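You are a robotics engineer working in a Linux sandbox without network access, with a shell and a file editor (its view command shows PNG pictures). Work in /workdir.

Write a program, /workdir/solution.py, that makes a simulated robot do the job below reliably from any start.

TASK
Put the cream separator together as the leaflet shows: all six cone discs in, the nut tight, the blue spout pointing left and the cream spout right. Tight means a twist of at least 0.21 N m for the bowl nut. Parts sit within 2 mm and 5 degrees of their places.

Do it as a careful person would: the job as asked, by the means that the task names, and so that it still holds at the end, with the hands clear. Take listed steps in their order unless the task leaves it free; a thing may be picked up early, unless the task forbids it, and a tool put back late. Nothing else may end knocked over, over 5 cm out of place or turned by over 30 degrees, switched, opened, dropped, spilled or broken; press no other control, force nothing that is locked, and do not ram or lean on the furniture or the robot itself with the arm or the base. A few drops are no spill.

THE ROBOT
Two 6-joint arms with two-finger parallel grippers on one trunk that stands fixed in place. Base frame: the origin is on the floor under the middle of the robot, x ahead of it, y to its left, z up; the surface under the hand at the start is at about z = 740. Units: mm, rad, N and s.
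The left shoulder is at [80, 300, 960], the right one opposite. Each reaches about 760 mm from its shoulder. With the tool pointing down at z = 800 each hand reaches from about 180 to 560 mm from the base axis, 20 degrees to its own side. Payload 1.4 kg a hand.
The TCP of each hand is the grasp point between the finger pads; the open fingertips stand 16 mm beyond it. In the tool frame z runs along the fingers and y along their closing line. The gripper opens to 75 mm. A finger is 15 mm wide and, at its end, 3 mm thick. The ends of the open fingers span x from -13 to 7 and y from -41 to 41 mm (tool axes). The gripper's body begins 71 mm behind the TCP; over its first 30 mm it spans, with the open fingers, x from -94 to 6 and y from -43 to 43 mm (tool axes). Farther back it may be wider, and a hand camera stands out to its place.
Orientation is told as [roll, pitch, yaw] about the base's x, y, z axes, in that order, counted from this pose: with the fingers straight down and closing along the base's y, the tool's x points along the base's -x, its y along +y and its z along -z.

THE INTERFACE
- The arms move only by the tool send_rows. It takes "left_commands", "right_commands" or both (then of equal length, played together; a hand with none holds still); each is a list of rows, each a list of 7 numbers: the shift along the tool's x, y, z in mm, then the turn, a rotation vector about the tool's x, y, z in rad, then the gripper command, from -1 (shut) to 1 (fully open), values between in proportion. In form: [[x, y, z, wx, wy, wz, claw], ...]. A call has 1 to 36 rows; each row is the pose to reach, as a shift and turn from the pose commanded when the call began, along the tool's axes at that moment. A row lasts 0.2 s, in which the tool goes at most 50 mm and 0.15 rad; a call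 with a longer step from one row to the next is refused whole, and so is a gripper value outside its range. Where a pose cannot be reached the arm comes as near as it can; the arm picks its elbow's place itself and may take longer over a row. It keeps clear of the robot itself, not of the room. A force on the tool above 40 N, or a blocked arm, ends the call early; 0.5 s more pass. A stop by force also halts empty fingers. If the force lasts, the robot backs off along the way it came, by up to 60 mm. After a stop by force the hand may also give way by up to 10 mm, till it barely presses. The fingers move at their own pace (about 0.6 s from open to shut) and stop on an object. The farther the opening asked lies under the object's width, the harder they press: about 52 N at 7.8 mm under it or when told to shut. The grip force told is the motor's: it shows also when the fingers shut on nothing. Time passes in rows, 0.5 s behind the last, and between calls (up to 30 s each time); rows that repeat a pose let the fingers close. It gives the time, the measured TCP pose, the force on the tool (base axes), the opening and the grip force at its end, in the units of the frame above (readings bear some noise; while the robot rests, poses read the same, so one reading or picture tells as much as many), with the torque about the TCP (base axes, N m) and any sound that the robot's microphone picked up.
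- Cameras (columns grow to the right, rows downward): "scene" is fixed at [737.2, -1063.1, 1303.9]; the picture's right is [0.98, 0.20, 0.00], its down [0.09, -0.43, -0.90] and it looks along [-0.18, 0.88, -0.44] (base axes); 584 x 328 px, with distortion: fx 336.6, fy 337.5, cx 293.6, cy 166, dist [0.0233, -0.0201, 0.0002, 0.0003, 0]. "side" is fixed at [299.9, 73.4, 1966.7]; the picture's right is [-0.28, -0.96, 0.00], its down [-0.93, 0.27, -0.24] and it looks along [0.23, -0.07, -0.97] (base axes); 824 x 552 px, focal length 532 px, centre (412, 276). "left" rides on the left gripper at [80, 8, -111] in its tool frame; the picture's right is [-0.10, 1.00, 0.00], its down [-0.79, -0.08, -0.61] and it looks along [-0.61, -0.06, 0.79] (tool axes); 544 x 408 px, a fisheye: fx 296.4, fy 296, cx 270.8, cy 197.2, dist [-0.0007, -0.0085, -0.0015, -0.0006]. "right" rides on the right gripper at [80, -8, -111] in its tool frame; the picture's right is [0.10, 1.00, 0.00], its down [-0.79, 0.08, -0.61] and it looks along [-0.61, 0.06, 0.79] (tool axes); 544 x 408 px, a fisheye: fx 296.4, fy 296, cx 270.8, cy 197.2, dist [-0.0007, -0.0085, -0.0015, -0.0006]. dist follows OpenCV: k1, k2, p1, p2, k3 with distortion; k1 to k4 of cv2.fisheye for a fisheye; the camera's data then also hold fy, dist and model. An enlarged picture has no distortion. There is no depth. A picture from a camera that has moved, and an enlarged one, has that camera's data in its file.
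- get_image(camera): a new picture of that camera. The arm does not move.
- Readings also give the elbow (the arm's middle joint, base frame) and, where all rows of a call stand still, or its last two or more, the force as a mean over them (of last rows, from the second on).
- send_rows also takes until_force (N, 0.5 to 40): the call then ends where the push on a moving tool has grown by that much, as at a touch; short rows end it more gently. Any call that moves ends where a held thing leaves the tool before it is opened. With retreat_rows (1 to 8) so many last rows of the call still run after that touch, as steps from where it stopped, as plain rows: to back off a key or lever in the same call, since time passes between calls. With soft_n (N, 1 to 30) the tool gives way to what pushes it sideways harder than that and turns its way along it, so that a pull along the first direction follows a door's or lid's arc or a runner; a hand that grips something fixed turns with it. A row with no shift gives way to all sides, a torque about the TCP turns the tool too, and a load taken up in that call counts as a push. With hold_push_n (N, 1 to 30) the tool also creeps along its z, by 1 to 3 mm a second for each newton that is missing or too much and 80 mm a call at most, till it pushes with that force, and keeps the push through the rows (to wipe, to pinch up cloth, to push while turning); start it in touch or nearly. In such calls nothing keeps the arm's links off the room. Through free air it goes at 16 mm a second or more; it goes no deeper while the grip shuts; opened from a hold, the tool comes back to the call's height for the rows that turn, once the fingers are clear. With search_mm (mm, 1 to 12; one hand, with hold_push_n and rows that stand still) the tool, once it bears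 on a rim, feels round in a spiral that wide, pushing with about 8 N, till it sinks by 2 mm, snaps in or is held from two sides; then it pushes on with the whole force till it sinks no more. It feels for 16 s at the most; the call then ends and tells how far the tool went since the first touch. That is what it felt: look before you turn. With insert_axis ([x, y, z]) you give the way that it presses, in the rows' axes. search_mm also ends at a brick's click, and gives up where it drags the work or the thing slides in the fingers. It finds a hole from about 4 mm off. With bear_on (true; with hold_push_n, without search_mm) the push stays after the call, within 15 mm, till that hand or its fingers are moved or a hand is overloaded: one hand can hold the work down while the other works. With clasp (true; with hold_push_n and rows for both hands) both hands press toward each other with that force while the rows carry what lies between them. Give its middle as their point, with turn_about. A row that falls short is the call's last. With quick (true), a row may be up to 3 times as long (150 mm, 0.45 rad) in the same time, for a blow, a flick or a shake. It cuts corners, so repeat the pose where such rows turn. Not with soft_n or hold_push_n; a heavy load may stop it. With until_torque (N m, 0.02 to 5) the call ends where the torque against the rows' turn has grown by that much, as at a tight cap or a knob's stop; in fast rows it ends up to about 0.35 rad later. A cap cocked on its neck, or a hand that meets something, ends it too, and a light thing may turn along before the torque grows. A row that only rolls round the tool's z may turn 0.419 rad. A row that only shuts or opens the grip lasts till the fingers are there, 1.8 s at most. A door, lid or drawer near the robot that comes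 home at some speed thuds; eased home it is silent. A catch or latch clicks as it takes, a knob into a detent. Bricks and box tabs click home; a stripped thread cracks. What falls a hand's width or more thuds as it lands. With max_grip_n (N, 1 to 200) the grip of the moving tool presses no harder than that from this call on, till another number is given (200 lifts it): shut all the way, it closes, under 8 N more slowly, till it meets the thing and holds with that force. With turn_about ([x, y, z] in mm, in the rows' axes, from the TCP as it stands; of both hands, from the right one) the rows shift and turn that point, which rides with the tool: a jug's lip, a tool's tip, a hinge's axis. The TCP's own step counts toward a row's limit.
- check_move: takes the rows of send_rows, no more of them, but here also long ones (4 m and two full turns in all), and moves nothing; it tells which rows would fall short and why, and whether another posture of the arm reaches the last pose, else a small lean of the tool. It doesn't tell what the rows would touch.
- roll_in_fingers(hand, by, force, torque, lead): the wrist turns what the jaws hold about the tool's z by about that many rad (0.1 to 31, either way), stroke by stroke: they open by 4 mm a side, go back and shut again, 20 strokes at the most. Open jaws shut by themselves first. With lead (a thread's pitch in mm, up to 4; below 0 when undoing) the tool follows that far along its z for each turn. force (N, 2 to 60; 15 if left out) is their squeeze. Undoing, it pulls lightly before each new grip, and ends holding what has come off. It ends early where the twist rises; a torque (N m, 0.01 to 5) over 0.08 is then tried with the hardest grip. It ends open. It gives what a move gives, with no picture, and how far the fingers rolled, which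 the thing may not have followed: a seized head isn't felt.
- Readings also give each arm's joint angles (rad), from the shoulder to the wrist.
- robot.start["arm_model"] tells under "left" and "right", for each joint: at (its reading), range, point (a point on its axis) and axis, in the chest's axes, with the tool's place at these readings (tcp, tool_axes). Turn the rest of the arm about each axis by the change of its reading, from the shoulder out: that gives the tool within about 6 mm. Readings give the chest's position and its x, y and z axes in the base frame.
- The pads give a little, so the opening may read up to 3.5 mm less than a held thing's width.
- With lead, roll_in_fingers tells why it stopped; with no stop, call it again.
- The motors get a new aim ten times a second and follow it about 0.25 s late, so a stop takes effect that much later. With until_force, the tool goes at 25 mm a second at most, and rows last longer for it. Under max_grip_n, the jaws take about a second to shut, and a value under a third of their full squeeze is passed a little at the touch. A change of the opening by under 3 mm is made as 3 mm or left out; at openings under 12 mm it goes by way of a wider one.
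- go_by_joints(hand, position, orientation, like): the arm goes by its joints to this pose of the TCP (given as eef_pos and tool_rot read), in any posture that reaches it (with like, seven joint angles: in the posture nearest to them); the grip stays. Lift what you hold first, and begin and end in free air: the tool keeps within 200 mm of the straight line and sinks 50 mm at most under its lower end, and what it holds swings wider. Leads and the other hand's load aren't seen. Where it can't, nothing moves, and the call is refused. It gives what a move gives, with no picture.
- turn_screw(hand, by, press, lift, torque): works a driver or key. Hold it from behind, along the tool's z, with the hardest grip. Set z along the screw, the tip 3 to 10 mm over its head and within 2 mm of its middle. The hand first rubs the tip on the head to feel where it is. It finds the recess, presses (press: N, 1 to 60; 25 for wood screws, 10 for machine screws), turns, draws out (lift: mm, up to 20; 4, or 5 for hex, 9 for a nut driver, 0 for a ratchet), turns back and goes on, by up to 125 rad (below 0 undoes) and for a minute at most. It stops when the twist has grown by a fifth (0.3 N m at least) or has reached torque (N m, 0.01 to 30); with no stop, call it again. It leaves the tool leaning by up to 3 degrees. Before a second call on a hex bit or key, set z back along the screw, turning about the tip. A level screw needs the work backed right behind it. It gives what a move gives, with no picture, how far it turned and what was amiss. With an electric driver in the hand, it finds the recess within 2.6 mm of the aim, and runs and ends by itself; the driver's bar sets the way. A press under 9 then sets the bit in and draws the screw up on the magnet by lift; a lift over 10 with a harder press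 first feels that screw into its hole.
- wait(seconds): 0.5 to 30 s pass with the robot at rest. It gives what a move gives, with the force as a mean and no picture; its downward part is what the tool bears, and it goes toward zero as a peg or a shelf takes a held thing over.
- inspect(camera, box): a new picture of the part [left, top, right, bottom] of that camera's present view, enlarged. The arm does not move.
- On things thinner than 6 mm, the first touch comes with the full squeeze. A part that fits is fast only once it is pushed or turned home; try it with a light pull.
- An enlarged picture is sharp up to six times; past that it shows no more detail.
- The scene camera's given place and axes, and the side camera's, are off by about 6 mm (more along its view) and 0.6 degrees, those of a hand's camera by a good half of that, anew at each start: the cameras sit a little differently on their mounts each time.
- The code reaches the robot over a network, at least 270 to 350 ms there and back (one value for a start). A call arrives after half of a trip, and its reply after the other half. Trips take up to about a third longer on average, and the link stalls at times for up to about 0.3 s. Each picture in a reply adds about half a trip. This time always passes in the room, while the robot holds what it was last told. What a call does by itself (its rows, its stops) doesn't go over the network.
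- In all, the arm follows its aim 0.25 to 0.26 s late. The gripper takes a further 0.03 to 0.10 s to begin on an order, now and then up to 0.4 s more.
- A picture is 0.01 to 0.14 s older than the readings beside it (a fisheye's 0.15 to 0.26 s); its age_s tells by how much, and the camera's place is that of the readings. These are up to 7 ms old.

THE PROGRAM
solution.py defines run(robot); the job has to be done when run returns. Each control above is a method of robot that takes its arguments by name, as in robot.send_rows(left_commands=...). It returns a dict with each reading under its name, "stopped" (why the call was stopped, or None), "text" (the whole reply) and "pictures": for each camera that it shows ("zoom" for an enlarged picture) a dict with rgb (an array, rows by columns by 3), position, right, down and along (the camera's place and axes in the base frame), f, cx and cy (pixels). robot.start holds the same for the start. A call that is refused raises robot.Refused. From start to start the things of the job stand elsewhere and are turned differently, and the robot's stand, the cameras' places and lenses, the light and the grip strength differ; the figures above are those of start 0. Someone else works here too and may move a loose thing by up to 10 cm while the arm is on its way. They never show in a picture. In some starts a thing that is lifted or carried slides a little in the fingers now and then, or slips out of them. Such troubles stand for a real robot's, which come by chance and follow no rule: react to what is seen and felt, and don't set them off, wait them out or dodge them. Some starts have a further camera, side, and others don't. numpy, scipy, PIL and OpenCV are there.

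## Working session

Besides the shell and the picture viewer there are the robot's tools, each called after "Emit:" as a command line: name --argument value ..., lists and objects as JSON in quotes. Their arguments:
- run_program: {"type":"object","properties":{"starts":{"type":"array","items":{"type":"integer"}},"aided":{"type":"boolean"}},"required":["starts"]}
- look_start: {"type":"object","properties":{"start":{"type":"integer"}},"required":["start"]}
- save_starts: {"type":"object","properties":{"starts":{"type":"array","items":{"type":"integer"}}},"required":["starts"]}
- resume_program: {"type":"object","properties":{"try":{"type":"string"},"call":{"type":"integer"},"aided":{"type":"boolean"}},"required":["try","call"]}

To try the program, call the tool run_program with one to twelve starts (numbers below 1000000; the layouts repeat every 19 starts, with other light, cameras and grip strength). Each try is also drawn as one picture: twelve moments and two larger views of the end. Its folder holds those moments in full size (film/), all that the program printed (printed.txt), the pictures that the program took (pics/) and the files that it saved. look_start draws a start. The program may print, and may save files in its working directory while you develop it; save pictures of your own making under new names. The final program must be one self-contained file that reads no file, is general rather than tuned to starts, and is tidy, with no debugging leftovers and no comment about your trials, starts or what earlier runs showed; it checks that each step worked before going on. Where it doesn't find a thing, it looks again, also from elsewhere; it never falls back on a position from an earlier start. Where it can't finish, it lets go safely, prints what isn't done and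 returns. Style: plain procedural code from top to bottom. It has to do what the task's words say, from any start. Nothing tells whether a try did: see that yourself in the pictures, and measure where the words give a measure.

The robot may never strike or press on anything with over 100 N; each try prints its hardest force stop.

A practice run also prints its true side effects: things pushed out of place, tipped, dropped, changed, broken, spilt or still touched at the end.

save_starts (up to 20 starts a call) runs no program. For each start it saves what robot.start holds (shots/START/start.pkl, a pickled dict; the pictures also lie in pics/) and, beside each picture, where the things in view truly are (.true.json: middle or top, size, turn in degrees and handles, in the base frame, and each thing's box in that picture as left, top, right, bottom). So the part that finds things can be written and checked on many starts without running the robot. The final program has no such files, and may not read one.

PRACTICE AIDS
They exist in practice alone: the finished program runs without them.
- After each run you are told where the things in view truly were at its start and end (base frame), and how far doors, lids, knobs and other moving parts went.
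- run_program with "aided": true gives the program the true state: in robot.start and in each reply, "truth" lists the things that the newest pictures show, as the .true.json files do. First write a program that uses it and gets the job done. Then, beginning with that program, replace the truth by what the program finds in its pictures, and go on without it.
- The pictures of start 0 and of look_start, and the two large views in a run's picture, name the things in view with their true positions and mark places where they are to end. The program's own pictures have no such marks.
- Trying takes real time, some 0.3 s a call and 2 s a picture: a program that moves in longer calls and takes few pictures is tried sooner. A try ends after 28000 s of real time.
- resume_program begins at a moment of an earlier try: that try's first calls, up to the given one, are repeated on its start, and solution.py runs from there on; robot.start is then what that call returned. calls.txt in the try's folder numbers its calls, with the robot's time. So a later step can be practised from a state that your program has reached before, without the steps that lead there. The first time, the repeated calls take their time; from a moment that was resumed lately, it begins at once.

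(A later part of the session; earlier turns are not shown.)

```bash
cd /workdir && sed -n 1,480p solution.py
```

```text
"""Puts the cream separator together. Units: mm, rad, N. Poses are 4 x 4 matrices."""
from itertools import product
from types import SimpleNamespace

import cv2
import numpy as np
from scipy.ndimage import gaussian_filter1d
from scipy.spatial.transform import Rotation

TABLE = 740.0
SIDE = {'left': 1.0, 'right': -1.0}
DOWN = np.diag([-1.0, 1.0, -1.0])
DEG = np.pi / 180


# ---------------------------------------------------------------- poses

def pose(place=(0, 0, 0), axes=np.eye(3)):
    T = np.zeros(np.broadcast_shapes(np.shape(place)[:-1], axes.shape[:-2]) + (4, 4))
    T[..., :3, :3], T[..., :3, 3], T[..., 3, 3] = axes, place, 1
    return T


def turn(vector):
    return cv2.Rodrigues(np.array(vector, float))[0]


def turn_vector(axes):
    return Rotation.from_matrix(axes).as_rotvec()


def spin(axis, angle):
    c, s = np.cos(angle), np.sin(angle)
    i, j = (axis + 1) % 3, (axis + 2) % 3
    R = np.zeros(np.shape(angle) + (3, 3))
    R[..., axis, axis], R[..., i, i], R[..., i, j], R[..., j, i], R[..., j, j] = 1, c, -s, s, c
    return R


def inverse(T):
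    return pose(-T[:3, 3] @ T[:3, :3], T[:3, :3].T)


def carry_points(T, points):
    if T.ndim > 2:
        return points @ np.swapaxes(T[..., :3, :3], -1, -2) + T[..., None, :3, 3]
    return np.asarray(points, float) @ T[:3, :3].T + T[:3, 3]


def shifted(T, shift):
    return pose(T[..., :3, 3] + shift, T[..., :3, :3])


def raised(T, height):
    return shifted(T, [0, 0, height])


def nudged(T, change):
    """T shifted by change[:3] and turned about its own origin by change[3:], in the outer frame's axes."""
    return pose(T[..., :3, 3] + change[:3], turn(change[3:]) @ T[..., :3, :3])


def difference(T, origin):
    return np.r_[T[:3, 3] - origin[:3, 3], turn_vector(T[:3, :3] @ origin[:3, :3].T)]


def wrap(angle):
    return (angle + np.pi) % (2 * np.pi) - np.pi


def yaw_of(T):
    return np.arctan2(T[1, 0], T[0, 0])


def lean_of(T):
    return np.arccos(np.clip(T[2, 2], -1, 1))


def circle(radius, height, count):
    angle = np.arange(count) * 2 * np.pi / count
    return np.c_[radius * np.cos(angle), radius * np.sin(angle), np.full(count, height)]


def tool_axes(tilt, heading):
    """Fingers tilted from straight down toward the heading, closing along a level line."""
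    return spin(2, heading) @ spin(1, -tilt) @ DOWN


# ---------------------------------------------------------------- shapes of the parts
# Every part is a turned shape: (radius, height, edge weight) round its section, anticlockwise.

SECTION = {
    'base': [(0, 0, 0), (72, 0, .6), (71.8, 7.6, .6), (50, 16, 0), (43, 35, 0), (42, 94, 0), (61.4, 94, 1),
             (61.5, 106, 1), (58.5, 106, .7), (58.5, 100, 0), (37, 100, 0), (37, 108, 1), (31, 108, .5),
             (31, 110.5, .7), (16, 128, .7), (8.85, 128, .5), (8.85, 186, .5), (7.35, 189, 1), (0, 189, 0)],
    'ring': [(31.6, 0, 1), (36, 0, 1), (36, 4, 1), (31.6, 4, 1)],
    'disc': [(28, 0, 0), (30, 0, 1), (30, 1.45, 1), (16, 18.1, 1), (9.5, 18.1, 1), (9.5, 16.5, 0), (15, 16.5, 0)],
    'necked disc': [(28, 0, 0), (30, 0, 1), (30, 1.45, 1), (16, 18.1, 1), (12.5, 18.1, .5), (12.5, 36.2, 1),
                    (9.5, 36.2, 1), (9.5, 16.5, 0), (15, 16.5, 0)],
    'hood': [(32, 0, 0), (35, 0, 1), (35, 30, 1), (16.5, 52, 1), (16.5, 67, 1), (9.45, 67, 1), (9.45, 50, 0),
             (32, 28, 0)],
    'nut': [(9.3, 0, 0), (15.1, 0, 1), (15.1, 12, 1), (9.3, 12, 1)],
    'milk spout': [(48, 0, 0), (57, 0, .5), (57, 6, 0), (61.5, 6, 1), (61.5, 42, 1), (58.4, 42.2, 1), (58.4, 9, 0),
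                   (50.3, 8.6, .3), (33, 60, 1), (30.7, 60.1, 1)],
    'cream spout': [(49, 0, 0), (57, 0, .5), (57, 6, 0), (61.5, 6, 1), (61.45, 42, 1), (58.4, 42.2, 1), (58.4, 9.5, 0),
                    (51, 9.5, .3), (21.1, 42.3, 1), (18.5, 42, 1)],
    'chamber': [(0, 0, 0), (56.6, 0, .5), (56.6, 6, 0), (61.5, 6, 1), (61.45, 9, 1), (36.05, 26, 1), (35.95, 56, 1),
                (33, 56.1, 1), (33, 26, .5), (0, 26, 0)],
    'float': [(0, 0.7, 0), (29, 0.7, 1), (29, 8.5, 1), (5.9, 12, .5), (5.9, 24.3, 1), (0, 24.3, 0)],
    'can': [(0, 0, 0), (31, 0, .3), (31, 8, 0), (38, 8, .01), (66.2, 24.5, .3), (81.7, 42, 1), (87, 84, .01),
            (88.6, 86, 1), (84.5, 86, 1), (78.5, 43.5, .3), (30, 9, 0), (0, 9, 0)],
    'tube': [(0, 0, 0), (7, 0, .01), (7, 68, .01), (5.6, 71.9, .01), (2.2, 74.4, .01), (0, 74.4, 0)],
    'board': [(0, 0, 0), (56, 0, 0), (56, 8, 0), (0, 8, 0)],
    'peg': [(0, 0, 0), (12, 0, 0), (12, 41, 0), (0, 41, 0)],
    'bar': [(0, 0, 0), (4.5, 0, 0), (4.5, 36, 0), (0, 36, 0)],
    'crank': [(0, 0, 0), (20, 0, 0), (20, 92, 0), (0, 92, 0)],
    'handle': [(0, 0, 0), (11, 0, 0), (11, 135, 0), (0, 135, 0)],
}
SECTION = {kind: np.array(rows, float) for kind, rows in SECTION.items()}
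TUBE = pose((61.5, 0, 22), spin(1, np.pi / 2 + 0.134))
RADIUS = {kind: rows[:, 0].max() for kind, rows in SECTION.items()}
HEIGHT = {kind: rows[:, 1].max() for kind, rows in SECTION.items()}
DISCS = [f'disc {n}' for n in range(1, 7)]
STACK = ['milk spout', 'cream spout', 'chamber']
ORDER = ['ring', *DISCS, 'necked disc', 'hood', 'nut', *STACK, 'float', 'can']
POINTING = {'milk spout': np.pi / 2, 'cream spout': -np.pi / 2}

# A finger's outline as the hand's camera sees it, in tool axes, y counted outward from its pad.
FINGER_INNER = np.array([(6.7, 0, 14.6), (-4.6, 0, 14.9), (-19.5, 0, -2.8), (-32.2, 0, -24)])
FINGER_OUTER = np.array([(6.4, 2.7, 15), (6.4, 7.55, -11.9), (6.6, 16, -32.6), (6.5, 23, -48.9), (10.1, 22.7, -58.9)])


def kind_of(name):
    return 'disc' if name in DISCS else name


def solids(kind, T):
    """The turned shapes that make up a part, each with its pose."""
    return [(kind, T), ('tube', T @ TUBE)] if kind in POINTING else [(kind, T)]


def hidden(points, eye, section):
    """Which points a turned shape hides from the eye (all in the shape's frame)."""
    sight = eye - points
    r0, z0 = section[:, 0:1], section[:, 1:2]
    r1, z1 = np.roll(r0, -1), np.roll(z0, -1)
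    z1 = np.where(np.abs(z1 - z0) < 0.02, z0 + 0.02, z1)
    slope = (r1 - r0) / (z1 - z0)
    u, v = r0 + slope * (points[:, 2] - z0), slope * sight[:, 2]
    a = (sight[:, :2] ** 2).sum(1) - v * v
    b = (points[:, :2] * sight[:, :2]).sum(1) - u * v
    c = (points[:, :2] ** 2).sum(1) - u * u
    covered = np.zeros(len(points), bool)
    with np.errstate(all='ignore'):
        root = np.sqrt(b * b - a * c)
        for s in ((-b - root) / a, (-b + root) / a):
            z = points[:, 2] + s * sight[:, 2]
            covered |= ((s > 0) & (s < 1) & ((z - z0) * (z - z1) < 0)).any(0)
    return covered


def unblocked(points, blockers):
    """Which points none of the turned shapes hides (points and poses in the camera's frame)."""
    shown = np.ones(len(points), bool)
    for shape, T in blockers:
        shown &= ~hidden(carry_points(inverse(T), points), inverse(T)[:3, 3], SECTION[shape])
    return shown


def turned_edges(kind, eye, step):
    """The edges of a turned shape that show from the eye: points, directions and weights in its frame."""
    section = SECTION[kind]
    corner, weight = section[:, :2], section[:, 2]
    side = np.roll(corner, -1, 0) - corner
    length = np.linalg.norm(side, axis=1)
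    normal = np.c_[side[:, 1], -side[:, 0]] / length[:, None]
    rows = []
    for i in np.flatnonzero(weight):
        count = max(12, int(2 * np.pi * corner[i, 0] / step))
        angle = np.arange(count) * 2 * np.pi / count
        toward = np.c_[eye[0] * np.cos(angle) + eye[1] * np.sin(angle), np.full(count, eye[2])] - corner[i]
        crease = (toward @ normal[i] > 0) & (toward @ normal[i - 1] > 0)
        strength = weight[i] * np.where(crease, 0.05 if kind == 'ring' else 0.6, 1)
        rows.append(np.c_[angle, strength, np.tile(np.r_[corner[i], normal[i] + normal[i - 1], 0, 0, 1], (count, 1))])
        if normal[i, 0] < 0.2 or length[i] < 2 or not weight[(i + 1) % len(weight)]:
            continue
        graze = (normal[i] @ corner[i] - normal[i, 1] * eye[2]) / (normal[i, 0] * np.hypot(*eye[:2]) + 1e-9)
        if abs(graze) < 0.98:
            count = max(1, int(length[i] / step))
            along = corner[i] + (np.arange(count)[:, None] + 0.5) / count * side[i]
            for sign in (-1, 1):
                angle = np.arctan2(eye[1], eye[0]) + sign * np.arccos(graze)
                rows.append(np.c_[np.tile([angle, 1], (count, 1)), along,
                                  np.tile(np.r_[normal[i], side[i] / length[i], 0], (count, 1))])
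    angle, strength, r, z, out_r, out_z, run_r, run_z, around = np.vstack(rows).T
    c, s = np.cos(angle), np.sin(angle)
    points = np.c_[r * c, r * s, z]
    shown = ~hidden(points + 0.1 * np.c_[out_r * c, out_r * s, out_z], eye, section)
    return points[shown], np.c_[run_r * c - around * s, run_r * s + around * c, run_z][shown], strength[shown]


def part_edges(kind, shape, T, step, blockers):
    """The edges of one of a part's solids that show past its other solid and the blockers, in the part's frame.
    T and the blockers' poses are in the camera's frame."""
    local = dict(solids(kind, np.eye(4)))[shape]
    points, directions, weights = turned_edges(shape, inverse(T @ local)[:3, 3], step)
    shown = unblocked(0.998 * carry_points(T @ local, points), [s for s in solids(kind, T) if s[0] != shape] + blockers)
    return carry_points(local, points[shown]), directions[shown] @ local[:3, :3].T, weights[shown]


def finger_edges(opening):
    points, directions = [], []
    tip = FINGER_OUTER[0] * [1, 0, 1] + [[0, 0.5, 0], [0, 2, 0]]
    for line, counts in ((FINGER_INNER, (3, 10, 5)), (FINGER_OUTER, (10, 6, 3, 3)), (tip, (4,))):
        for a, b, count in zip(line, line[1:], counts):
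            along = a + (np.arange(count)[:, None] + 0.5) / count * (b - a) + [0, opening / 2, 0]
            for sign in (1, -1):
                points.append(along * [1, sign, 1])
                directions.append(np.tile((b - a) / np.linalg.norm(b - a) * [1, sign, 1], (count, 1)))
    points = np.vstack(points)
    return points, np.vstack(directions), np.ones(len(points))


# ---------------------------------------------------------------- pictures and edges

BINS = 12


def project(picture, points):
    """Pixels of points given in the camera's frame."""
    x, y, z = np.moveaxis(points, -1, 0)
    if picture.get('model') == 'fisheye':
        r = np.hypot(x, y) + 1e-9
        angle = np.arctan2(r, z)
        scale = angle * np.polyval([*picture['dist'][::-1], 1], angle ** 2) / r
    else:
        scale = 1 / np.maximum(z, 1)
        if picture.get('dist') is not None:
            scale = scale * np.polyval([*picture['dist'][1::-1], 1], np.minimum((x * x + y * y) * scale ** 2, 2))
    return np.stack([picture['f'] * x * scale + picture['cx'],
                     picture.get('fy', picture['f']) * y * scale + picture['cy']], -1)


def camera_pose(picture):
    u, _, vt = np.linalg.svd(np.array([picture['right'], picture['down'], picture['along']], float).T)
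    return pose(picture['position'], u @ vt)


def sample(image, pixels):
    pixels = pixels.astype(np.float32)
    return cv2.remap(image, pixels[..., 0], pixels[..., 1], cv2.INTER_LINEAR, borderMode=cv2.BORDER_REPLICATE)


def find_edges(picture):
    """Adds a softened picture, and maps of its thin edges and of their directions."""
    soft = cv2.GaussianBlur(np.sqrt(picture['rgb'].astype(np.float32) + 4), (0, 0), 0.9)
    gx, gy = cv2.Sobel(soft, -1, 1, 0) / 8, cv2.Sobel(soft, -1, 0, 1) / 8
    xx, xy, yy = [cv2.GaussianBlur(a.sum(2), (0, 0), 0.8) for a in (gx * gx, gx * gy, gy * gy)]
    size, angle = np.sqrt(np.hypot(xx - yy, 2 * xy)), 0.5 * np.arctan2(2 * xy, xx - yy)
    noise = float(np.percentile(np.sqrt(xx + yy), 35))
    grid = np.stack(np.meshgrid(np.arange(size.shape[1]), np.arange(size.shape[0])), -1).astype(np.float32)
    across = np.stack([np.cos(angle), np.sin(angle)], -1)
    near = {k: sample(size, grid + k * across) for k in (-3, -1, 1, 3)}
    sharp = size - 0.7 * np.minimum(near[3], near[-3])
    edge = (size >= np.maximum(near[1], near[-1])) * sharp ** 2 / (sharp ** 2 + (2 * noise + 0.03) ** 2)
    edge = edge / np.abs(across).max(2) * picture['free']
    picture.update(soft=soft, noise=noise, levels={}, thin=edge, direction=angle * BINS / np.pi % BINS)


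def edge_level(picture, blur):
    """The edges of each direction, spread by `blur` pixels, less their local mean so that clutter scores nothing."""
    if blur not in picture['levels']:
        shrink, maps = max(1, blur // 2), []
        for k in range(BINS):
            off = BINS / 2 - np.abs(np.abs(picture['direction'] - k) - BINS / 2)
            edge = picture['thin'] * np.clip(1.5 - off, 0, 1)
            edge = edge[:edge.shape[0] // shrink * shrink, :edge.shape[1] // shrink * shrink]
            edge = cv2.resize(edge, None, fx=1 / shrink, fy=1 / shrink, interpolation=cv2.INTER_AREA)
            edge = np.minimum(cv2.GaussianBlur(edge, (0, 0), blur / shrink) * blur * 2.5, 1)
            window = (8 * blur // shrink) | 1
            maps.append(np.pad(edge - 0.7 * cv2.blur(edge, (window, window)), 1))
        picture['levels'][blur] = shrink, np.array(maps, np.float16)
    return picture['levels'][blur]


def edge_score(picture, blur, pixels, normals, weights):
    """How well outlines (one to each row of pixels) lie on the picture's edges, from 0 to about 0.7."""
    shrink, maps = edge_level(picture, blur)
    _, rows, columns = maps.shape
    direction = np.round(np.arctan2(normals[:, 1], normals[:, 0]) * BINS / np.pi).astype(np.int32) % BINS
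    x = np.clip((pixels[..., 0] + 0.5) / shrink + 1, 0, columns - 1).astype(np.int32)
    y = np.clip((pixels[..., 1] + 0.5) / shrink + 1, 0, rows - 1).astype(np.int32)
    return maps.ravel()[(direction * rows + y) * columns + x] @ (weights / weights.sum()).astype(np.float32)


def drawn(picture, T, edges):
    """Edges of a body whose pose in the camera is T: pixels, normals, weights, and how the pixels move with T."""
    points = carry_points(T, edges[0])
    pixels = project(picture, points)
    rows, columns = picture['free'].shape
    at = np.clip(np.round(pixels).astype(int), 0, [columns - 1, rows - 1])
    keep = picture['free'][at[:, 1], at[:, 0]] & (points[:, 2] > 5)
    points, pixels = points[keep], pixels[keep]
    slope = np.stack([project(picture, points + 0.05 * e) - pixels for e in np.eye(3)], -1) / 0.05
    along = np.einsum('nij,nj->ni', slope, edges[1][keep] @ T[:3, :3].T)
    normals = np.c_[along[:, 1], -along[:, 0]] / (np.linalg.norm(along, axis=1, keepdims=True) + 1e-9)
    moves = np.concatenate([slope, np.cross((points - T[:3, 3])[:, None], slope)], -1)
    return pixels, normals, edges[2][keep], moves


def best_few(guesses, scores, count, scale, spacing):
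    order = np.argsort(-scores)[:600]
    guesses, scores = guesses[order], scores[order]
    alive, kept = np.ones(len(order), bool), []
    while alive.any() and len(kept) < count:
        kept.append(np.argmax(alive))
        alive &= np.linalg.norm((guesses - guesses[kept[-1]]) * scale, axis=1) > spacing
    return guesses[kept], scores[kept]


def search(picture, pixels, normals, weights, moves):
    """The best few changes, in standard deviations, that lay the outline on the picture's edges; coarse to fine."""
    across = np.einsum('ni,nik->nk', normals, moves)
    values, modes = np.linalg.eigh((across * weights[:, None]).T @ across / weights.sum())
    reach = np.sqrt(np.maximum(values[-6:], 1e-9))
    modes = modes[:, -6:]
    flat = (moves @ modes).reshape(-1, len(reach)).T.astype(np.float32)
    pixels = pixels.astype(np.float32)

    def score(guesses, blur):
        placed = pixels + (guesses.astype(np.float32) @ flat).reshape(len(guesses), -1, 2)
        return edge_score(picture, blur, placed, normals, weights) - 0.004 * (guesses ** 2).sum(1)

    blur = 1
    while blur < 32 and np.prod(np.maximum(1, 5 * reach / blur)) > 6000:
        blur *= 2
    counts = np.maximum(1, np.round(5.2 * reach / blur)).astype(int)
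    guesses = np.stack(np.meshgrid(*[(np.arange(n) - (n - 1) / 2) * 5.4 / n for n in counts]), -1)
    guesses = guesses.reshape(-1, len(reach))
    guesses = guesses[(guesses ** 2).sum(1) < 12]
    scores, count, dice = score(guesses, blur), 24, np.random.default_rng(0)
    while blur:
        guesses = best_few(guesses, scores, count, reach, 1.5 * blur)[0]
        finer = max(1, blur // 2)
        scores = score(guesses, finer)
        for spread in (0.6, 0.4, 0.25):
            tries = dice.normal(size=(len(guesses), 50, len(reach))) * spread * np.minimum(blur / reach, 1.3)
            tries += guesses[:, None]
            results = score(tries.reshape(-1, len(reach)), finer).reshape(len(guesses), -1)
            better = results.max(1) > scores
            guesses[better] = tries[np.arange(len(guesses)), results.argmax(1)][better]
            scores = np.maximum(scores, results.max(1))
        blur, count = blur // 2, max(8, count * 2 // 3)
    return best_few(guesses, scores, 3, reach, 2)[0] @ modes.T


def edge_offsets(picture, pixels, normals, half):
    """How far along each normal the nearest clear edge lies, and how clear it is."""
    steps = np.arange(-half - 1, half + 2)
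    line = pixels[:, None] + steps[:, None] * normals[:, None]
    sideways = np.c_[-normals[:, 1], normals[:, 0]][:, None]
    strip = sum(sample(picture['soft'], line + k * sideways) for k in (-2, -1, 0, 1, 2)) / 5
    contrast = np.linalg.norm(strip[:, 2:] - strip[:, :-2], axis=2)
    a, b, c = contrast[:, :-2], contrast[:, 1:-1], contrast[:, 2:]
    merit = ((b >= a) & (b > c)) * b / (b + 0.3) * np.exp(-0.5 * (steps[2:-2] / (0.6 * half)) ** 2)
    at = np.arange(len(merit)), merit.argmax(1)
    a, b, c = a[at], b[at], c[at]
    offsets = steps[2:-2][at[1]] + np.clip(0.5 * (a - c) / np.minimum(a - 2 * b + c, -1e-6), -0.5, 0.5)
    return offsets, (merit[at] > 0) * b * b / (b * b + (3 * picture['noise'] + 0.08) ** 2)


# ---------------------------------------------------------------- the arms' geometry

UPPER_ARM, FOREARM, FOREARM_BEND = 264.0, np.hypot(60, 245), np.arctan2(-60, 245)
WRIST_TO_TCP = np.array([44, 0, 166.3])
CAMERA_ON_HAND = np.array([80.3, 8, -110.8])
JOINT_LOW = np.array([-2.5, -1.53, 0.04, -1.53, -1.53, -2.05])
JOINT_HIGH = np.array([2.5, 2.05, 3.05, 1.53, 1.53, 2.05])


def shoulder(hand):
    return np.array([60, 300 * SIDE[hand], 960])


def forward(joints):
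    """The tool's pose, counted from the shoulder."""
    heading, lift, elbow, pitch, yaw, roll = joints
    swing = spin(2, heading)
    wrist = spin(1, lift + elbow + pitch)
    place = [20, 0, 0] + spin(1, lift)[:, 2] * UPPER_ARM + spin(1, lift + elbow) @ [-60, 0, 245] + wrist[:, 2] * 74
    axes = swing @ wrist @ spin(0, yaw) @ spin(2, roll)
    return pose(swing @ place + axes @ WRIST_TO_TCP, axes)


def backward(T, least=0):
    """The joints for tool poses counted from the shoulder, and how far the arm could still stretch; where that is
    under the least, the joints fall short."""
    x, y, z = np.moveaxis(T[..., :3, 3] - T[..., :3, :3] @ WRIST_TO_TCP, -1, 0)
    heading = np.arctan2(y, x)
    M = spin(2, -heading) @ T[..., :3, :3]
    pitch = np.arctan2(M[..., 0, 2], M[..., 2, 2]) % (2 * np.pi)
    out, up = np.hypot(x, y) - 20 - 74 * np.sin(pitch), z - 74 * np.cos(pitch)
    span = np.hypot(out, up)
    kept = np.minimum(span, UPPER_ARM + FOREARM - least)
    bend = np.arccos(np.clip((kept ** 2 - UPPER_ARM ** 2 - FOREARM ** 2) / (2 * UPPER_ARM * FOREARM), -1, 1))
    lift = np.arctan2(out, up) - np.arctan2(FOREARM * np.sin(bend), UPPER_ARM + FOREARM * np.cos(bend))
    elbow = bend - FOREARM_BEND
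    joints = [heading, lift, elbow, pitch - lift - elbow, -np.arcsin(np.clip(M[..., 1, 2], -1, 1)),
              np.arctan2(M[..., 1, 0], M[..., 1, 1])]
    return np.stack(joints, -1), UPPER_ARM + FOREARM - span


# ---------------------------------------------------------------- what is believed
# One Kalman filter holds all that is uncertain, six numbers to a slot: each arm's joint offsets, the seat of its
# shoulder and of its camera, its play at the last few pictures, and the pose of each part.

SLOTS, PLAY_SLOTS = 38, 8
SHOULDER_DROOP = -0.9 * DEG
DEAD_BAND = np.array([0.15, 0.38, 0.29, 0.28, 0.22, 0.21]) * DEG
world = SimpleNamespace()


def new_slot():
    world.used += 1
    return world.used - 1


def reset_slot(slot, spread, axes=np.eye(6)):
    span = slice(6 * slot, 6 * slot + 6)
    world.mean[slot] = 0
    world.cov[span] = world.cov[:, span] = 0
    world.cov[span, span] = axes @ np.diag(np.square(spread)) @ axes.T
    return slot


def spread_of(across, up, lean, yaw=0.0):
    return [across, across, up, lean * DEG, lean * DEG, yaw * DEG]


def reset_lead(arm):
    """Each joint's aim lies ahead of it by its sag, and by its friction the way it moves."""
    arm.lead, arm.doubt = np.c_[np.zeros(6), DEAD_BAND], np.tile(np.diag([0.3 * DEG, 0.06 * DEG]) ** 2, (6, 1, 1))


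def start_belief(robot):
    world.robot, world.used, world.parts, world.arms, world.tube_seen, world.fixtures = robot, 0, {}, {}, set(), []
    world.mean, world.cov = np.zeros((SLOTS, 6)), np.zeros((6 * SLOTS, 6 * SLOTS))
    world.aside, world.left_at = dict.fromkeys(ORDER, np.zeros(2)), {}
    world.slots = {name: new_slot() for name in ['base', *ORDER]}
    for hand in SIDE:
        world.arms[hand] = SimpleNamespace(
            offsets=reset_slot(new_slot(), np.array([0.7, 0.8, 0.8, 2.4, 1.6, 2.5]) * DEG),
            seat=reset_slot(new_slot(), spread_of(1.2, 1.2, 0.45)), lens=new_slot(),
            plays=[new_slot() for _ in range(PLAY_SLOTS)], moved=True, grip=1.0)
        reset_lead(world.arms[hand])
    note(robot.start)
    for hand, arm in world.arms.items():
        arm.aim, arm.mount = arm.read, inverse(arm.read) @ camera_pose(robot.start['pictures'][hand])
        arm.home, arm.home_joints = arm.read[:3, 3], arm.joints
        arm.bias = arm.read[:3, :3] @ (CAMERA_ON_HAND * [1, SIDE[hand], 1] - arm.mount[:3, 3])
        arm.mount[:3, 3] = CAMERA_ON_HAND * [1, SIDE[hand], 1]
        reset_slot(arm.lens, [2, 2, 4.5, 0.3 * DEG, 0.3 * DEG, 0.3 * DEG], np.kron(np.eye(2), arm.mount[:3, :3]))
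        world.mean[arm.seat] = np.r_[-arm.bias, 0, SHOULDER_DROOP, 0]


def note(reply):
    """Keeps the readings of a reply."""
    for hand, arm in world.arms.items():
        axes = Rotation.from_euler('xyz', reply[hand + '_tool_rot']).as_matrix() @ DOWN
        arm.read = pose(reply[hand + '_eef_pos'], axes)
        arm.joints = backward(shifted(arm.read, -shoulder(hand)))[0]
        arm.opening, arm.posture = reply[hand + '_grip_width'], reply[hand + '_joint angles']
    return reply


def stance():
    return {hand: (arm.joints, arm.plays[0]) for hand, arm in world.arms.items()}


def seat_pose(hand):
```

```bash
cd /workdir && sed -n 481,930p solution.py
```

```text
    """The shoulder's pose, such that the TCP read true at the start, where the arm was zeroed."""
    arm = world.arms[hand]
    seat = nudged(pose(arm.home), world.mean[arm.seat])
    return seat @ pose(-forward(arm.home_joints + world.mean[arm.offsets])[:3, 3])


def tool_pose(hand, then=None):
    """Where the tool truly is (or was, in an earlier stance)."""
    arm, (joints, play) = world.arms[hand], (then or stance())[hand]
    return nudged(seat_pose(hand) @ forward(joints + world.mean[arm.offsets]), world.mean[play])


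def joints_for(hand, T):
    """What the joints read when the tool is truly at T, and how far the arm could still stretch."""
    arm = world.arms[hand]
    joints, slack = backward(inverse(seat_pose(hand)) @ nudged(T, -world.mean[arm.plays[0]]), least=2.2)
    return joints - world.mean[arm.offsets], slack


def lens_pose(hand):
    arm = world.arms[hand]
    return nudged(arm.mount, world.mean[arm.lens])


def eye_pose(picture):
    return tool_pose(picture['hand'], picture['stance']) @ lens_pose(picture['hand'])


def believe(name, on, T, spread):
    """From now on the part is at T on the bench (None), in a hand or on the base."""
    axes = np.kron(np.eye(2), T[:3, :3] if on in SIDE else np.eye(3))
    slot = reset_slot(world.slots[name], spread, axes)
    world.parts[name] = SimpleNamespace(kind=kind_of(name), on=on, T=T, slot=slot)


def widen(slot, root):
    span = slice(6 * slot, 6 * slot + 6)
    world.cov[span, span] += root @ root.T


def loosen(name, spread):
    """Allows for a part having shifted that much since it was last seen."""
    widen(world.parts[name].slot, np.kron(np.eye(2), world.parts[name].T[:3, :3]) * spread)


def slacken(name, shift, degrees):
    """Allows for a held part having slid that far in the fingers, and swung that far about them."""
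    swing = np.vstack([np.cross(local_pose(name)[:3, 3], np.eye(3)), np.eye(3)]) * degrees * DEG
    widen(world.parts[name].slot, np.hstack([swing, shift * np.eye(6, 3)]))


def local_pose(name):
    part = world.parts[name]
    return nudged(part.T, world.mean[part.slot])


def part_pose(name, then=None):
    on = world.parts[name].on
    return (np.eye(4) if on is None else tool_pose(on, then) if on in SIDE else part_pose(on, then)) @ local_pose(name)


def slots_of(name, then):
    if name is None:
        return set()
    if name in SIDE:
        return {world.arms[name].offsets, world.arms[name].seat, then[name][1]}
    return {world.parts[name].slot} | slots_of(world.parts[name].on, then)


def linearise(predict, slots):
    """A predicted pose, its covariance with the whole state, and its own."""
    T, slope = predict(), np.zeros((6, 6 * SLOTS))
    for slot in slots:
        for k in range(6):
            world.mean[slot, k] += 1e-5
            slope[:, 6 * slot + k] = difference(predict(), T) / 1e-5
            world.mean[slot, k] -= 1e-5
    shared = world.cov @ slope.T
    return T, shared, slope @ shared


def learn(shared, prior, change, information):
    """Takes in that a predicted pose is better off by `change`, known with that information."""
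    gain = np.linalg.solve(prior, shared.T).T
    world.mean += (gain @ change).reshape(-1, 6)
    world.cov -= gain @ (prior - np.linalg.inv(np.linalg.inv(prior) + information)) @ gain.T


def pin(name, height):
    """Takes in that a part stands level at this height."""
    T, shared, prior = linearise(lambda: local_pose(name), [world.parts[name].slot])
    information = np.diag([0, 0, 0.25 ** -2, (0.25 * DEG) ** -2, (0.25 * DEG) ** -2, 0])
    error = difference(pose([*T[:2, 3], height], spin(2, yaw_of(T))), T)
    learn(shared, prior, np.linalg.solve(information + np.linalg.inv(prior), information @ error), information)


# ---------------------------------------------------------------- seeing

# A spout's tube against its body, in brightness, redness and blueness, and by how much that varies.
TUBE_COLOUR = {'milk spout': ((0.3, -0.06, 0.06), (0.3, 0.1, 0.12)),
               'cream spout': ((0.48, -0.03, 0.05), (0.2, 0.05, 0.08))}
TUBE_TURNS = wrap(np.arange(180) * 2 * DEG)


def take_picture(hand, box=None):
    """A picture from the hand, taken again if the arm had not yet come to rest."""
    arm = world.arms[hand]
    if arm.moved:
        arm.plays, arm.moved = arm.plays[-1:] + arm.plays[:-1], False
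        reset_slot(arm.plays[0], spread_of(1.2, 1, 0.17, 0.17))
    for _ in range(3):
        if box is None:
            picture = world.robot.get_image(camera=hand)['pictures'][hand]
        else:
            picture = world.robot.inspect(camera=hand, box=[int(v) for v in box])['pictures']['zoom']
        place = (arm.read @ arm.mount)[:3, 3]
        if np.linalg.norm(place - arm.bias - picture['position']) < 1:
            break
        note(world.robot.wait(seconds=0.5))
        if np.linalg.norm((arm.read @ arm.mount)[:3, 3] - place) < 0.3:
            break
    return dict(picture, hand=hand, stance=stance(), opening=arm.opening)


def mask_hand(picture, fingers=True):
    """Marks the pixels that the hand's own body, and its fingers, leave free."""
    rows, columns = picture['rgb'].shape[:2]
    free = np.zeros((rows, columns), np.uint8)
    free[2:-2, 2:-2] = 1
    shapes = [np.array([(9, -130, -60), (9, 130, -60), (60, 130, -100), (60, -130, -100)], float)]
    if fingers:
        finger = np.vstack([FINGER_OUTER[::-1], FINGER_INNER, [(-58, 0, -62), (7, 0, -66)]])
        shapes += [(finger + [0, picture['opening'] / 2, 0]) * [1, sign, 1] for sign in (1, -1)]
    for corners in shapes:
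        line = np.vstack([np.linspace(a, b, 12) for a, b in zip(corners, np.roll(corners, -1, 0))])
        pixels = project(picture, carry_points(inverse(lens_pose(picture['hand'])), line))
        cv2.fillPoly(free, [np.round(np.clip(pixels, -20000, 20000)).astype(np.int32)], 0)
    if picture.get('model') == 'fisheye':
        y, x = np.mgrid[:rows, :columns]
        free[np.hypot(x - picture['cx'], y - picture['cy']) > 1.04 * picture['f']] = 0
    margin = 2 * int(2.5 + picture['f'] / 200) + 1
    picture['free'] = cv2.erode(free, np.ones((margin, margin), np.uint8)) > 0
    find_edges(picture)
    return picture


def robust_step(slopes, offsets, weights, half, stiffness, strayed):
    """The change that best explains the edges' offsets, stray ones aside, and the information in them."""
    step = np.zeros(len(stiffness))
    for _ in range(4):
        trust = weights / (1 + ((offsets - slopes @ step) / (half / 5)) ** 2) / 0.35 ** 2
        information = (slopes * trust[:, None]).T @ slopes
        step = np.linalg.solve(information + stiffness, slopes.T @ (trust * offsets) - stiffness @ strayed)
    return step, information


def refine(picture, T, expected, prior, edges_at):
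    """Slides a pose onto the nearest edges: the pose, the information in them, and the share of them that fit."""
    stiffness = np.linalg.inv(prior)
    for half in (5, 4, 3, 3):
        pixels, normals, weights, moves = drawn(picture, T, edges_at(T, 3.5))
        if len(pixels) < 12:
            return T, np.zeros((6, 6)), 0.0
        offsets, clear = edge_offsets(picture, pixels, normals, half)
        across, trust = np.einsum('ni,nik->nk', normals, moves), weights * clear * min(1, 40 / weights.sum())
        step, information = robust_step(across, offsets, trust, half, stiffness, difference(T, expected))
        T = nudged(T, step)
    fitting = np.minimum(1, 1.5 * clear) * np.exp(-0.5 * ((offsets - across @ step) / 0.9) ** 2)
    return T, information, fitting @ weights / (weights.sum() + 3)


def match(picture, expected, prior, edges_at):
    """The pose near the expected one (both in the camera's frame) that fits the picture best."""
    root = np.linalg.cholesky(prior)
    pixels, normals, weights, moves = drawn(picture, expected, edges_at(expected, 7))
    if len(pixels) < 10:
        return expected, np.zeros((6, 6)), 0.0
    results = []
    for change in search(picture, pixels, normals, weights, moves @ root):
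        results.append(refine(picture, nudged(expected, root @ change), expected, prior, edges_at))
    return max(results, key=lambda r: r[2] - 0.004 * np.sum(np.linalg.solve(root, difference(r[0], expected)) ** 2))


def seen_pose(picture, name):
    """A part's believed pose in the frame of a picture's camera."""
    return inverse(eye_pose(picture)) @ part_pose(name, picture['stance'])


def blockers_of(name, picture):
    """The solids of other parts that may stand between the camera and this one, in the camera's frame."""
    sight, found = carry_points(seen_pose(picture, name), [0, 0, HEIGHT[world.parts[name].kind] / 2]), []
    for other, part in world.parts.items():
        T = seen_pose(picture, other)
        along = np.clip(T[:3, 3] @ sight / (sight @ sight), 0, 1)
        size = RADIUS[world.parts[name].kind] + RADIUS[part.kind] + HEIGHT[part.kind] + 75 * (other in POINTING)
        if other != name and np.linalg.norm(T[:3, 3] - along * sight) < size + 20:
            found += solids(part.kind, T)
    return found


def pixels_of(picture, points):
    """Whole pixels of points in the camera's frame; those outside the view land on its masked border."""
    pixels = project(picture, points) * (points[..., 2:] > 5) + 0.5
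    return np.clip(pixels, 0, np.array(picture['free'].shape[::-1]) - 1).astype(np.int32)


def colours_at(picture, points):
    """Brightness, redness and blueness, as logarithms, at points in the camera's frame, and which of them are free."""
    x, y = pixels_of(picture, points).T
    red, green, blue = 2 * np.log(picture['soft'][y, x]).T
    return np.c_[green, red - green, blue - green], picture['free'][y, x]


def main_colour(picture, points):
    colours, free = colours_at(picture, points)
    return np.median(colours[free], 0) if free.sum() >= 10 else np.full(3, np.nan)


def colour_of(picture, name):
    """The colour of a part's body; not a number if it is hidden."""
    T, section = seen_pose(picture, name), SECTION[kind_of(name)]
    points = np.vstack([circle(r, z, 16) for r, z, _ in (section + np.roll(section, -1, 0)) / 2])
    points = 0.996 * carry_points(T, points)
    return main_colour(picture, points[unblocked(points, [(kind_of(name), T)] + blockers_of(name, picture))])


def tube_votes(picture, name):
    """For each turn of a spout about its axis, how a picture speaks for its tube lying there: for it where a band of
    the spout's colour stands out, against it where another colour shows, and neither way where it would be hidden."""
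    T = seen_pose(picture, name)
    tubes = T @ pose(axes=spin(2, TUBE_TURNS)) @ TUBE
    lines = carry_points(tubes, np.linspace([0, 0, 10], [0, 0, 68], 12))
    points, across = lines.reshape(-1, 3), np.cross(tubes[:, None, :3, 2], lines).reshape(-1, 3)
    across *= 11 / np.linalg.norm(across, axis=1, keepdims=True)
    (middle, free), *sides = [colours_at(picture, points + k * across) for k in (0, 1, -1)]
    shown = free & unblocked(2 * points, [(name, T)]) & unblocked(points, blockers_of(name, picture))
    lighter, tolerance = TUBE_COLOUR[name]
    unlike = np.sum(((middle - colour_of(picture, name) - lighter) / tolerance) ** 2, 1)
    band = np.min([1 - np.exp(-np.sum(((side - middle) / tolerance) ** 2, 1)) for side, _ in sides], 0)
    votes = np.nan_to_num(shown * (np.exp(-unlike / 4) * band - 0.5 * np.clip(unlike / 4 - 1, 0, 1)))
    return votes.reshape(len(TUBE_TURNS), -1).mean(1) * min(1, 500 / np.linalg.norm(T[:3, 3])) ** 2


def turn_spout(name, votes):
    """Turns the belief about a spout to where the votes have its tube."""
    best = np.argmax(gaussian_filter1d(votes, 1, mode='wrap') + 0.2 * gaussian_filter1d(votes, 8, mode='wrap'))
    world.parts[name].T = world.parts[name].T @ pose(axes=spin(2, TUBE_TURNS[best]))
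    loosen(name, spread_of(0, 0, 0, 4))


def tells_turn(T):
    """Whether the tube of a spout, at T in the camera's frame, is seen from far enough above to tell its turn."""
    tube = T @ TUBE
    across = np.cross(tube[:3, 2], tube[:3, 3])
    return abs(T[:3, 1] @ across) > 0.35 * np.linalg.norm(across)


def observe_solid(picture, name, shape, need):
    """The share of a solid's outline that shows near its believed place; if that is enough, learns from it."""
    hand, then, blockers = picture['hand'], picture['stance'], blockers_of(name, picture)
    expected, shared, prior = linearise(lambda: seen_pose(picture, name),
                                        slots_of(name, then) | slots_of(hand, then) | {world.arms[hand].lens})

    def edges_at(T, pixels):
        return part_edges(kind_of(name), shape, T, pixels * np.linalg.norm(T[:3, 3]) / picture['f'], blockers)

    size = np.median(np.r_[np.hypot(*edges_at(expected, 7)[0][:, :2].T), RADIUS[shape]])
    depth = np.r_[expected[:3, 3], 0, 0, 0] * max(0.007, 0.25 / size)
    prior = prior + np.diag(np.square([0.1] * 3 + [0.25 * DEG] * 3)) + np.outer(depth, depth)
    T, information, fit = match(picture, expected, prior, edges_at)
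    if fit >= need:
        learn(shared, prior, difference(T, expected), information)
    return fit


def observe(picture, name, need=0.5):
    """Looks for a part's body, and then, by its colour first, for a spout's tube; gives the body's fit.
    The tube is sought far from its believed place only if it plainly isn't there."""
    if 'free' not in picture:
        mask_hand(picture)
    fit = observe_solid(picture, name, kind_of(name), need)
    if fit >= need and name in POINTING and tells_turn(seen_pose(picture, name)):
        votes = tube_votes(picture, name)
        votes *= (votes[0] < -0.2) | (np.abs(TUBE_TURNS) < 11 * DEG)
        stands_out = votes.max() > 0.4
        if stands_out and votes[0] < 0.5 * votes.max():
            turn_spout(name, votes)
        if (stands_out or world.parts[name].on) and observe_solid(picture, name, 'tube', 0.48) >= 0.48:
            world.tube_seen.add(name)
    return fit


def observe_fingers(picture):
    """Finds the fingers in a picture, which tells how the camera sits on the hand."""
    hand, picture = picture['hand'], mask_hand(dict(picture), fingers=False)
    expected, shared, prior = linearise(lambda: inverse(lens_pose(hand)), [world.arms[hand].lens])
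    prior = prior + np.diag(np.square([0.15] * 3 + [0.1 * DEG] * 3))
    edges = finger_edges(picture['opening'])
    T, information, fit = match(picture, expected, prior, lambda *_: edges)
    if fit >= 0.45:
        learn(shared, prior, difference(T, expected), information)


def offset_in(picture, names):
    """How far off the first one's axis the last of these parts sits, by one fit of them all, level at their seats."""
    places = np.outer(np.arange(len(names)) > 0, (part_pose(names[-1]) - part_pose(names[0]))[:2, 3])
    rests = [pose([0, 0, 0 if name == 'base' else WAY_DOWN[name].seat], spin(2, yaw_of(part_pose(name))))
             for name in names]
    frame, blockers = seen_pose(picture, names[0]) @ inverse(rests[0]), [blockers_of(name, picture) for name in names]
    stiffness = np.diag(np.array([5] * 3 + [DEG] * 3 + [3] * places[1:].size) ** -2)
    for half in (5, 4, 3, 3):
        rows = []
        for k, name in enumerate(names):
            T = frame @ shifted(rests[k], [*places[k], 0])
            pixels, normals, weights, moves = drawn(picture, T, part_edges(name, name, T, 2, blockers[k]))
            if len(pixels):
                offsets, clear = edge_offsets(picture, pixels, normals, half)
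                shift, swing = np.split(np.einsum('ni,nik->nk', normals, moves), 2, 1)
                own = np.kron(np.eye(len(names))[k, 1:], shift @ frame[:3, :2])
                swing = swing + np.cross(T[:3, 3] - frame[:3, 3], shift)
                rows.append(np.c_[offsets, 0.4 * weights * clear, shift, swing, own])
        rows = np.vstack(rows)
        step = robust_step(rows[:, 2:], *rows.T[:2], half, stiffness, np.r_[np.zeros(6), places[1:].ravel()])[0]
        frame, places[1:] = nudged(frame, step[:6]), places[1:] + step[6:].reshape(-1, 2)
    return places[-1]


def zoom_box(hand, names, margin=12):
    """The square of the hand camera's view that holds these parts; None if they need the whole view."""
    picture = world.robot.start['pictures'][hand]
    back = inverse(tool_pose(hand) @ lens_pose(hand))
    pixels = [project(picture, carry_points(T, circle(r, z, 12)))
              for name in names for shape, T in solids(kind_of(name), back @ part_pose(name))
              for r, z, weight in SECTION[shape] if weight and (shape != 'base' or z > 100)]
    pixels = np.clip(np.vstack(pixels), 0, [544, 300])
    low, high = pixels.min(0), pixels.max(0)
    half = max((high - low).max() / 2 + margin, 55)
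    middle = np.clip((low + high) / 2, half, [544 - half, 408 - half])
    return np.r_[middle - half, middle + half] if half < 175 else None


# ---------------------------------------------------------------- finding the parts

GRID_STEP, TILE = 5.0, 20
GRID = np.stack(np.meshgrid(np.arange(300, 900, GRID_STEP), np.arange(-800, 700, GRID_STEP), indexing='ij'), -1)
BOARD_TOP, PEG_REST = TABLE + 8, TABLE + 20
ON_BOARD = ['necked disc', 'ring', *DISCS]
BY_SIZE = ['can', 'cream spout', 'milk spout', 'chamber', 'hood', 'float', *ON_BOARD, 'nut']

# Brightness, redness and blueness against the bench's wood, as logarithms.
STEEL, BRASS = (-0.18, -0.09, 0.09), (-0.43, 0.13, -0.54)
COLOUR = {'ring': (-0.7, 0.04, -0.04), 'necked disc': BRASS, 'nut': BRASS, 'milk spout': (-0.42, -0.31, 0.41),
          'cream spout': (0.21, -0.08, -0.02), 'float': (-0.03, 0.36, -0.67)}

# The leans at which a fallen part may lie: against a peg, on its side, or upside down.
FALLEN = {'disc': (32, 180), 'necked disc': (32, 117), 'hood': (90, 117), 'nut': (90,)}


def ground_point(picture, pixel, height):
    """Where the line of sight through a pixel of a wide picture meets a level plane."""
    off = (np.array(pixel) - [picture['cx'], picture['cy']]) / picture['f']
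    angle, eye = np.linalg.norm(off) + 1e-9, eye_pose(picture)
    sight = eye[:3, :3] @ np.r_[off * np.sin(angle) / angle, np.cos(angle)]
    return eye[:3, 3] + sight * (height - eye[2, 3]) / min(sight[2], -1e-3)


def unclaimed(picture):
    """The pixels that neither the hand nor a known part covers."""
    free = np.ones(picture['free'].shape, np.uint8)
    for name, part in world.parts.items():
        for shape, T in solids(part.kind, seen_pose(picture, name)):
            rings = [carry_points(T, circle(r, z, 16)) for r, z, _ in SECTION[shape]]
            if min(ring[:, 2].min() for ring in rings) > 5:
                for pair in zip(rings, rings[1:]):
                    outline = np.clip(project(picture, np.vstack(pair)), -5000, 5000).round().astype(np.int32)
                    cv2.fillConvexPoly(free, cv2.convexHull(outline), 0)
    return picture['free'] & (cv2.erode(free, np.ones((7, 7), np.uint8)) > 0)


def outline_scores(picture, free, T, edges, offsets):
    """For a body at T, shifted by each of the offsets: how well its edges show, and the share of them in view."""
    back = inverse(eye_pose(picture))
    points, directions = carry_points(back @ T, edges[0]), edges[1] @ (back @ T)[:3, :3].T
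    along = project(picture, points + 0.05 * directions) - project(picture, points)
    direction = np.round(np.arctan2(-along[:, 0], along[:, 1]) * BINS / np.pi).astype(np.int32) % BINS
    x, y = np.moveaxis(pixels_of(picture, (points + (offsets @ back[:3, :3].T)[:, None]).astype(np.float32)), -1, 0)
    nearness = min(1, 450 / np.linalg.norm(carry_points(back, T[:3, 3]))) ** 2
    shown, weights = free[y, x], nearness * edges[2] / (edges[2].sum() + 2)
    return np.array([(edge_level(picture, 2)[1][direction, y + 1, x + 1] * shown) @ weights, shown @ weights])


def scan(pictures, kind, rest, wanted):
    """How well the outline of a part in its resting pose shows in the pictures, for each wanted place on the bench."""
    total = np.zeros((2, *GRID.shape[:2]))
    offsets = np.pad((GRID[:TILE, :TILE] - GRID[:TILE, :TILE].mean((0, 1))).reshape(-1, 2), ((0, 0), (0, 1)))
    for picture in pictures:
        eye, free, found = eye_pose(picture), unclaimed(picture), np.zeros_like(total)
        for i, j in np.ndindex(len(GRID) // TILE, GRID.shape[1] // TILE):
            rows, columns = slice(i * TILE, (i + 1) * TILE), slice(j * TILE, (j + 1) * TILE)
            T = shifted(rest, [*GRID[rows, columns].mean((0, 1)), 0])
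            middle = carry_points(inverse(eye), T[:3, 3])
            distance = np.linalg.norm(middle)
            if wanted[rows, columns].any() and middle[2] > 0.4 * distance and distance < 850:
                edges = turned_edges(kind, carry_points(inverse(T), eye[:3, 3]), 7 * distance / picture['f'])
                found[:, rows, columns] = outline_scores(picture, free, T, edges, offsets).reshape(2, TILE, TILE)
        total += found + [cv2.dilate(layer, np.ones((3, 3))) for layer in found]
    return wanted * total[0] / (total[1] + 0.8)


def has_its_colour(pictures, name):
    bench = np.insert(GRID[20:90:4, 40:260:4].reshape(-1, 2), 2, TABLE, 1)
    colours = np.array([colour_of(picture, name) - main_colour(picture, carry_points(inverse(eye_pose(picture)), bench))
                        for picture in pictures])
    colours = colours[np.isfinite(colours[:, 0])]
    return len(colours) > 0 and (np.abs(np.median(colours, 0) - COLOUR.get(name, STEEL)) < [0.85, 0.2, 0.3]).all()


def apart(kind, places, name=None):
    """Whether a part of this kind at these places would stand apart from the other known parts."""
    return np.all([np.linalg.norm(places - part_pose(other)[:2, 3], axis=-1) > RADIUS[kind] + RADIUS[part.kind] - 25
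                   for other, part in world.parts.items() if other != name], 0)


def fits_in(pictures, name):
    """Learns a part's pose from the pictures, the nearest first, and gives their fits in rising order."""
    place = part_pose(name)[:3, 3]
    nearest = sorted(pictures, key=lambda picture: np.linalg.norm(eye_pose(picture)[:3, 3] - place))
    return sorted(observe(picture, name) for picture in nearest)


def borne_out(pictures, name, least=0.56):
    """Whether a part shows clearly at its believed place; if not, it is forgotten and nothing is learnt."""
    kept = world.mean.copy(), world.cov.copy()
    fits = fits_in(pictures, name)
    if fits[-1] > least and fits[-2] > least - 0.1 and apart(kind_of(name), part_pose(name)[:2, 3], name):
        return True
    world.mean, world.cov = kept
    del world.parts[name]
    return False


def find_base(pictures):
    """Looks for the separator's red base."""
    patches = []
    for picture in pictures:
        red, green, blue = np.moveaxis(cv2.blur(picture['rgb'], (3, 3)) + 3.0, -1, 0)
        mask = picture['free'] & (red > 1.9 * green) & (blue > 0.62 * green)
        _, _, sizes, middles = cv2.connectedComponentsWithStats(mask.astype(np.uint8))
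        for size, middle in zip(sizes[1:, 4], middles[1:]):
            place = ground_point(picture, middle, TABLE + 45)
```

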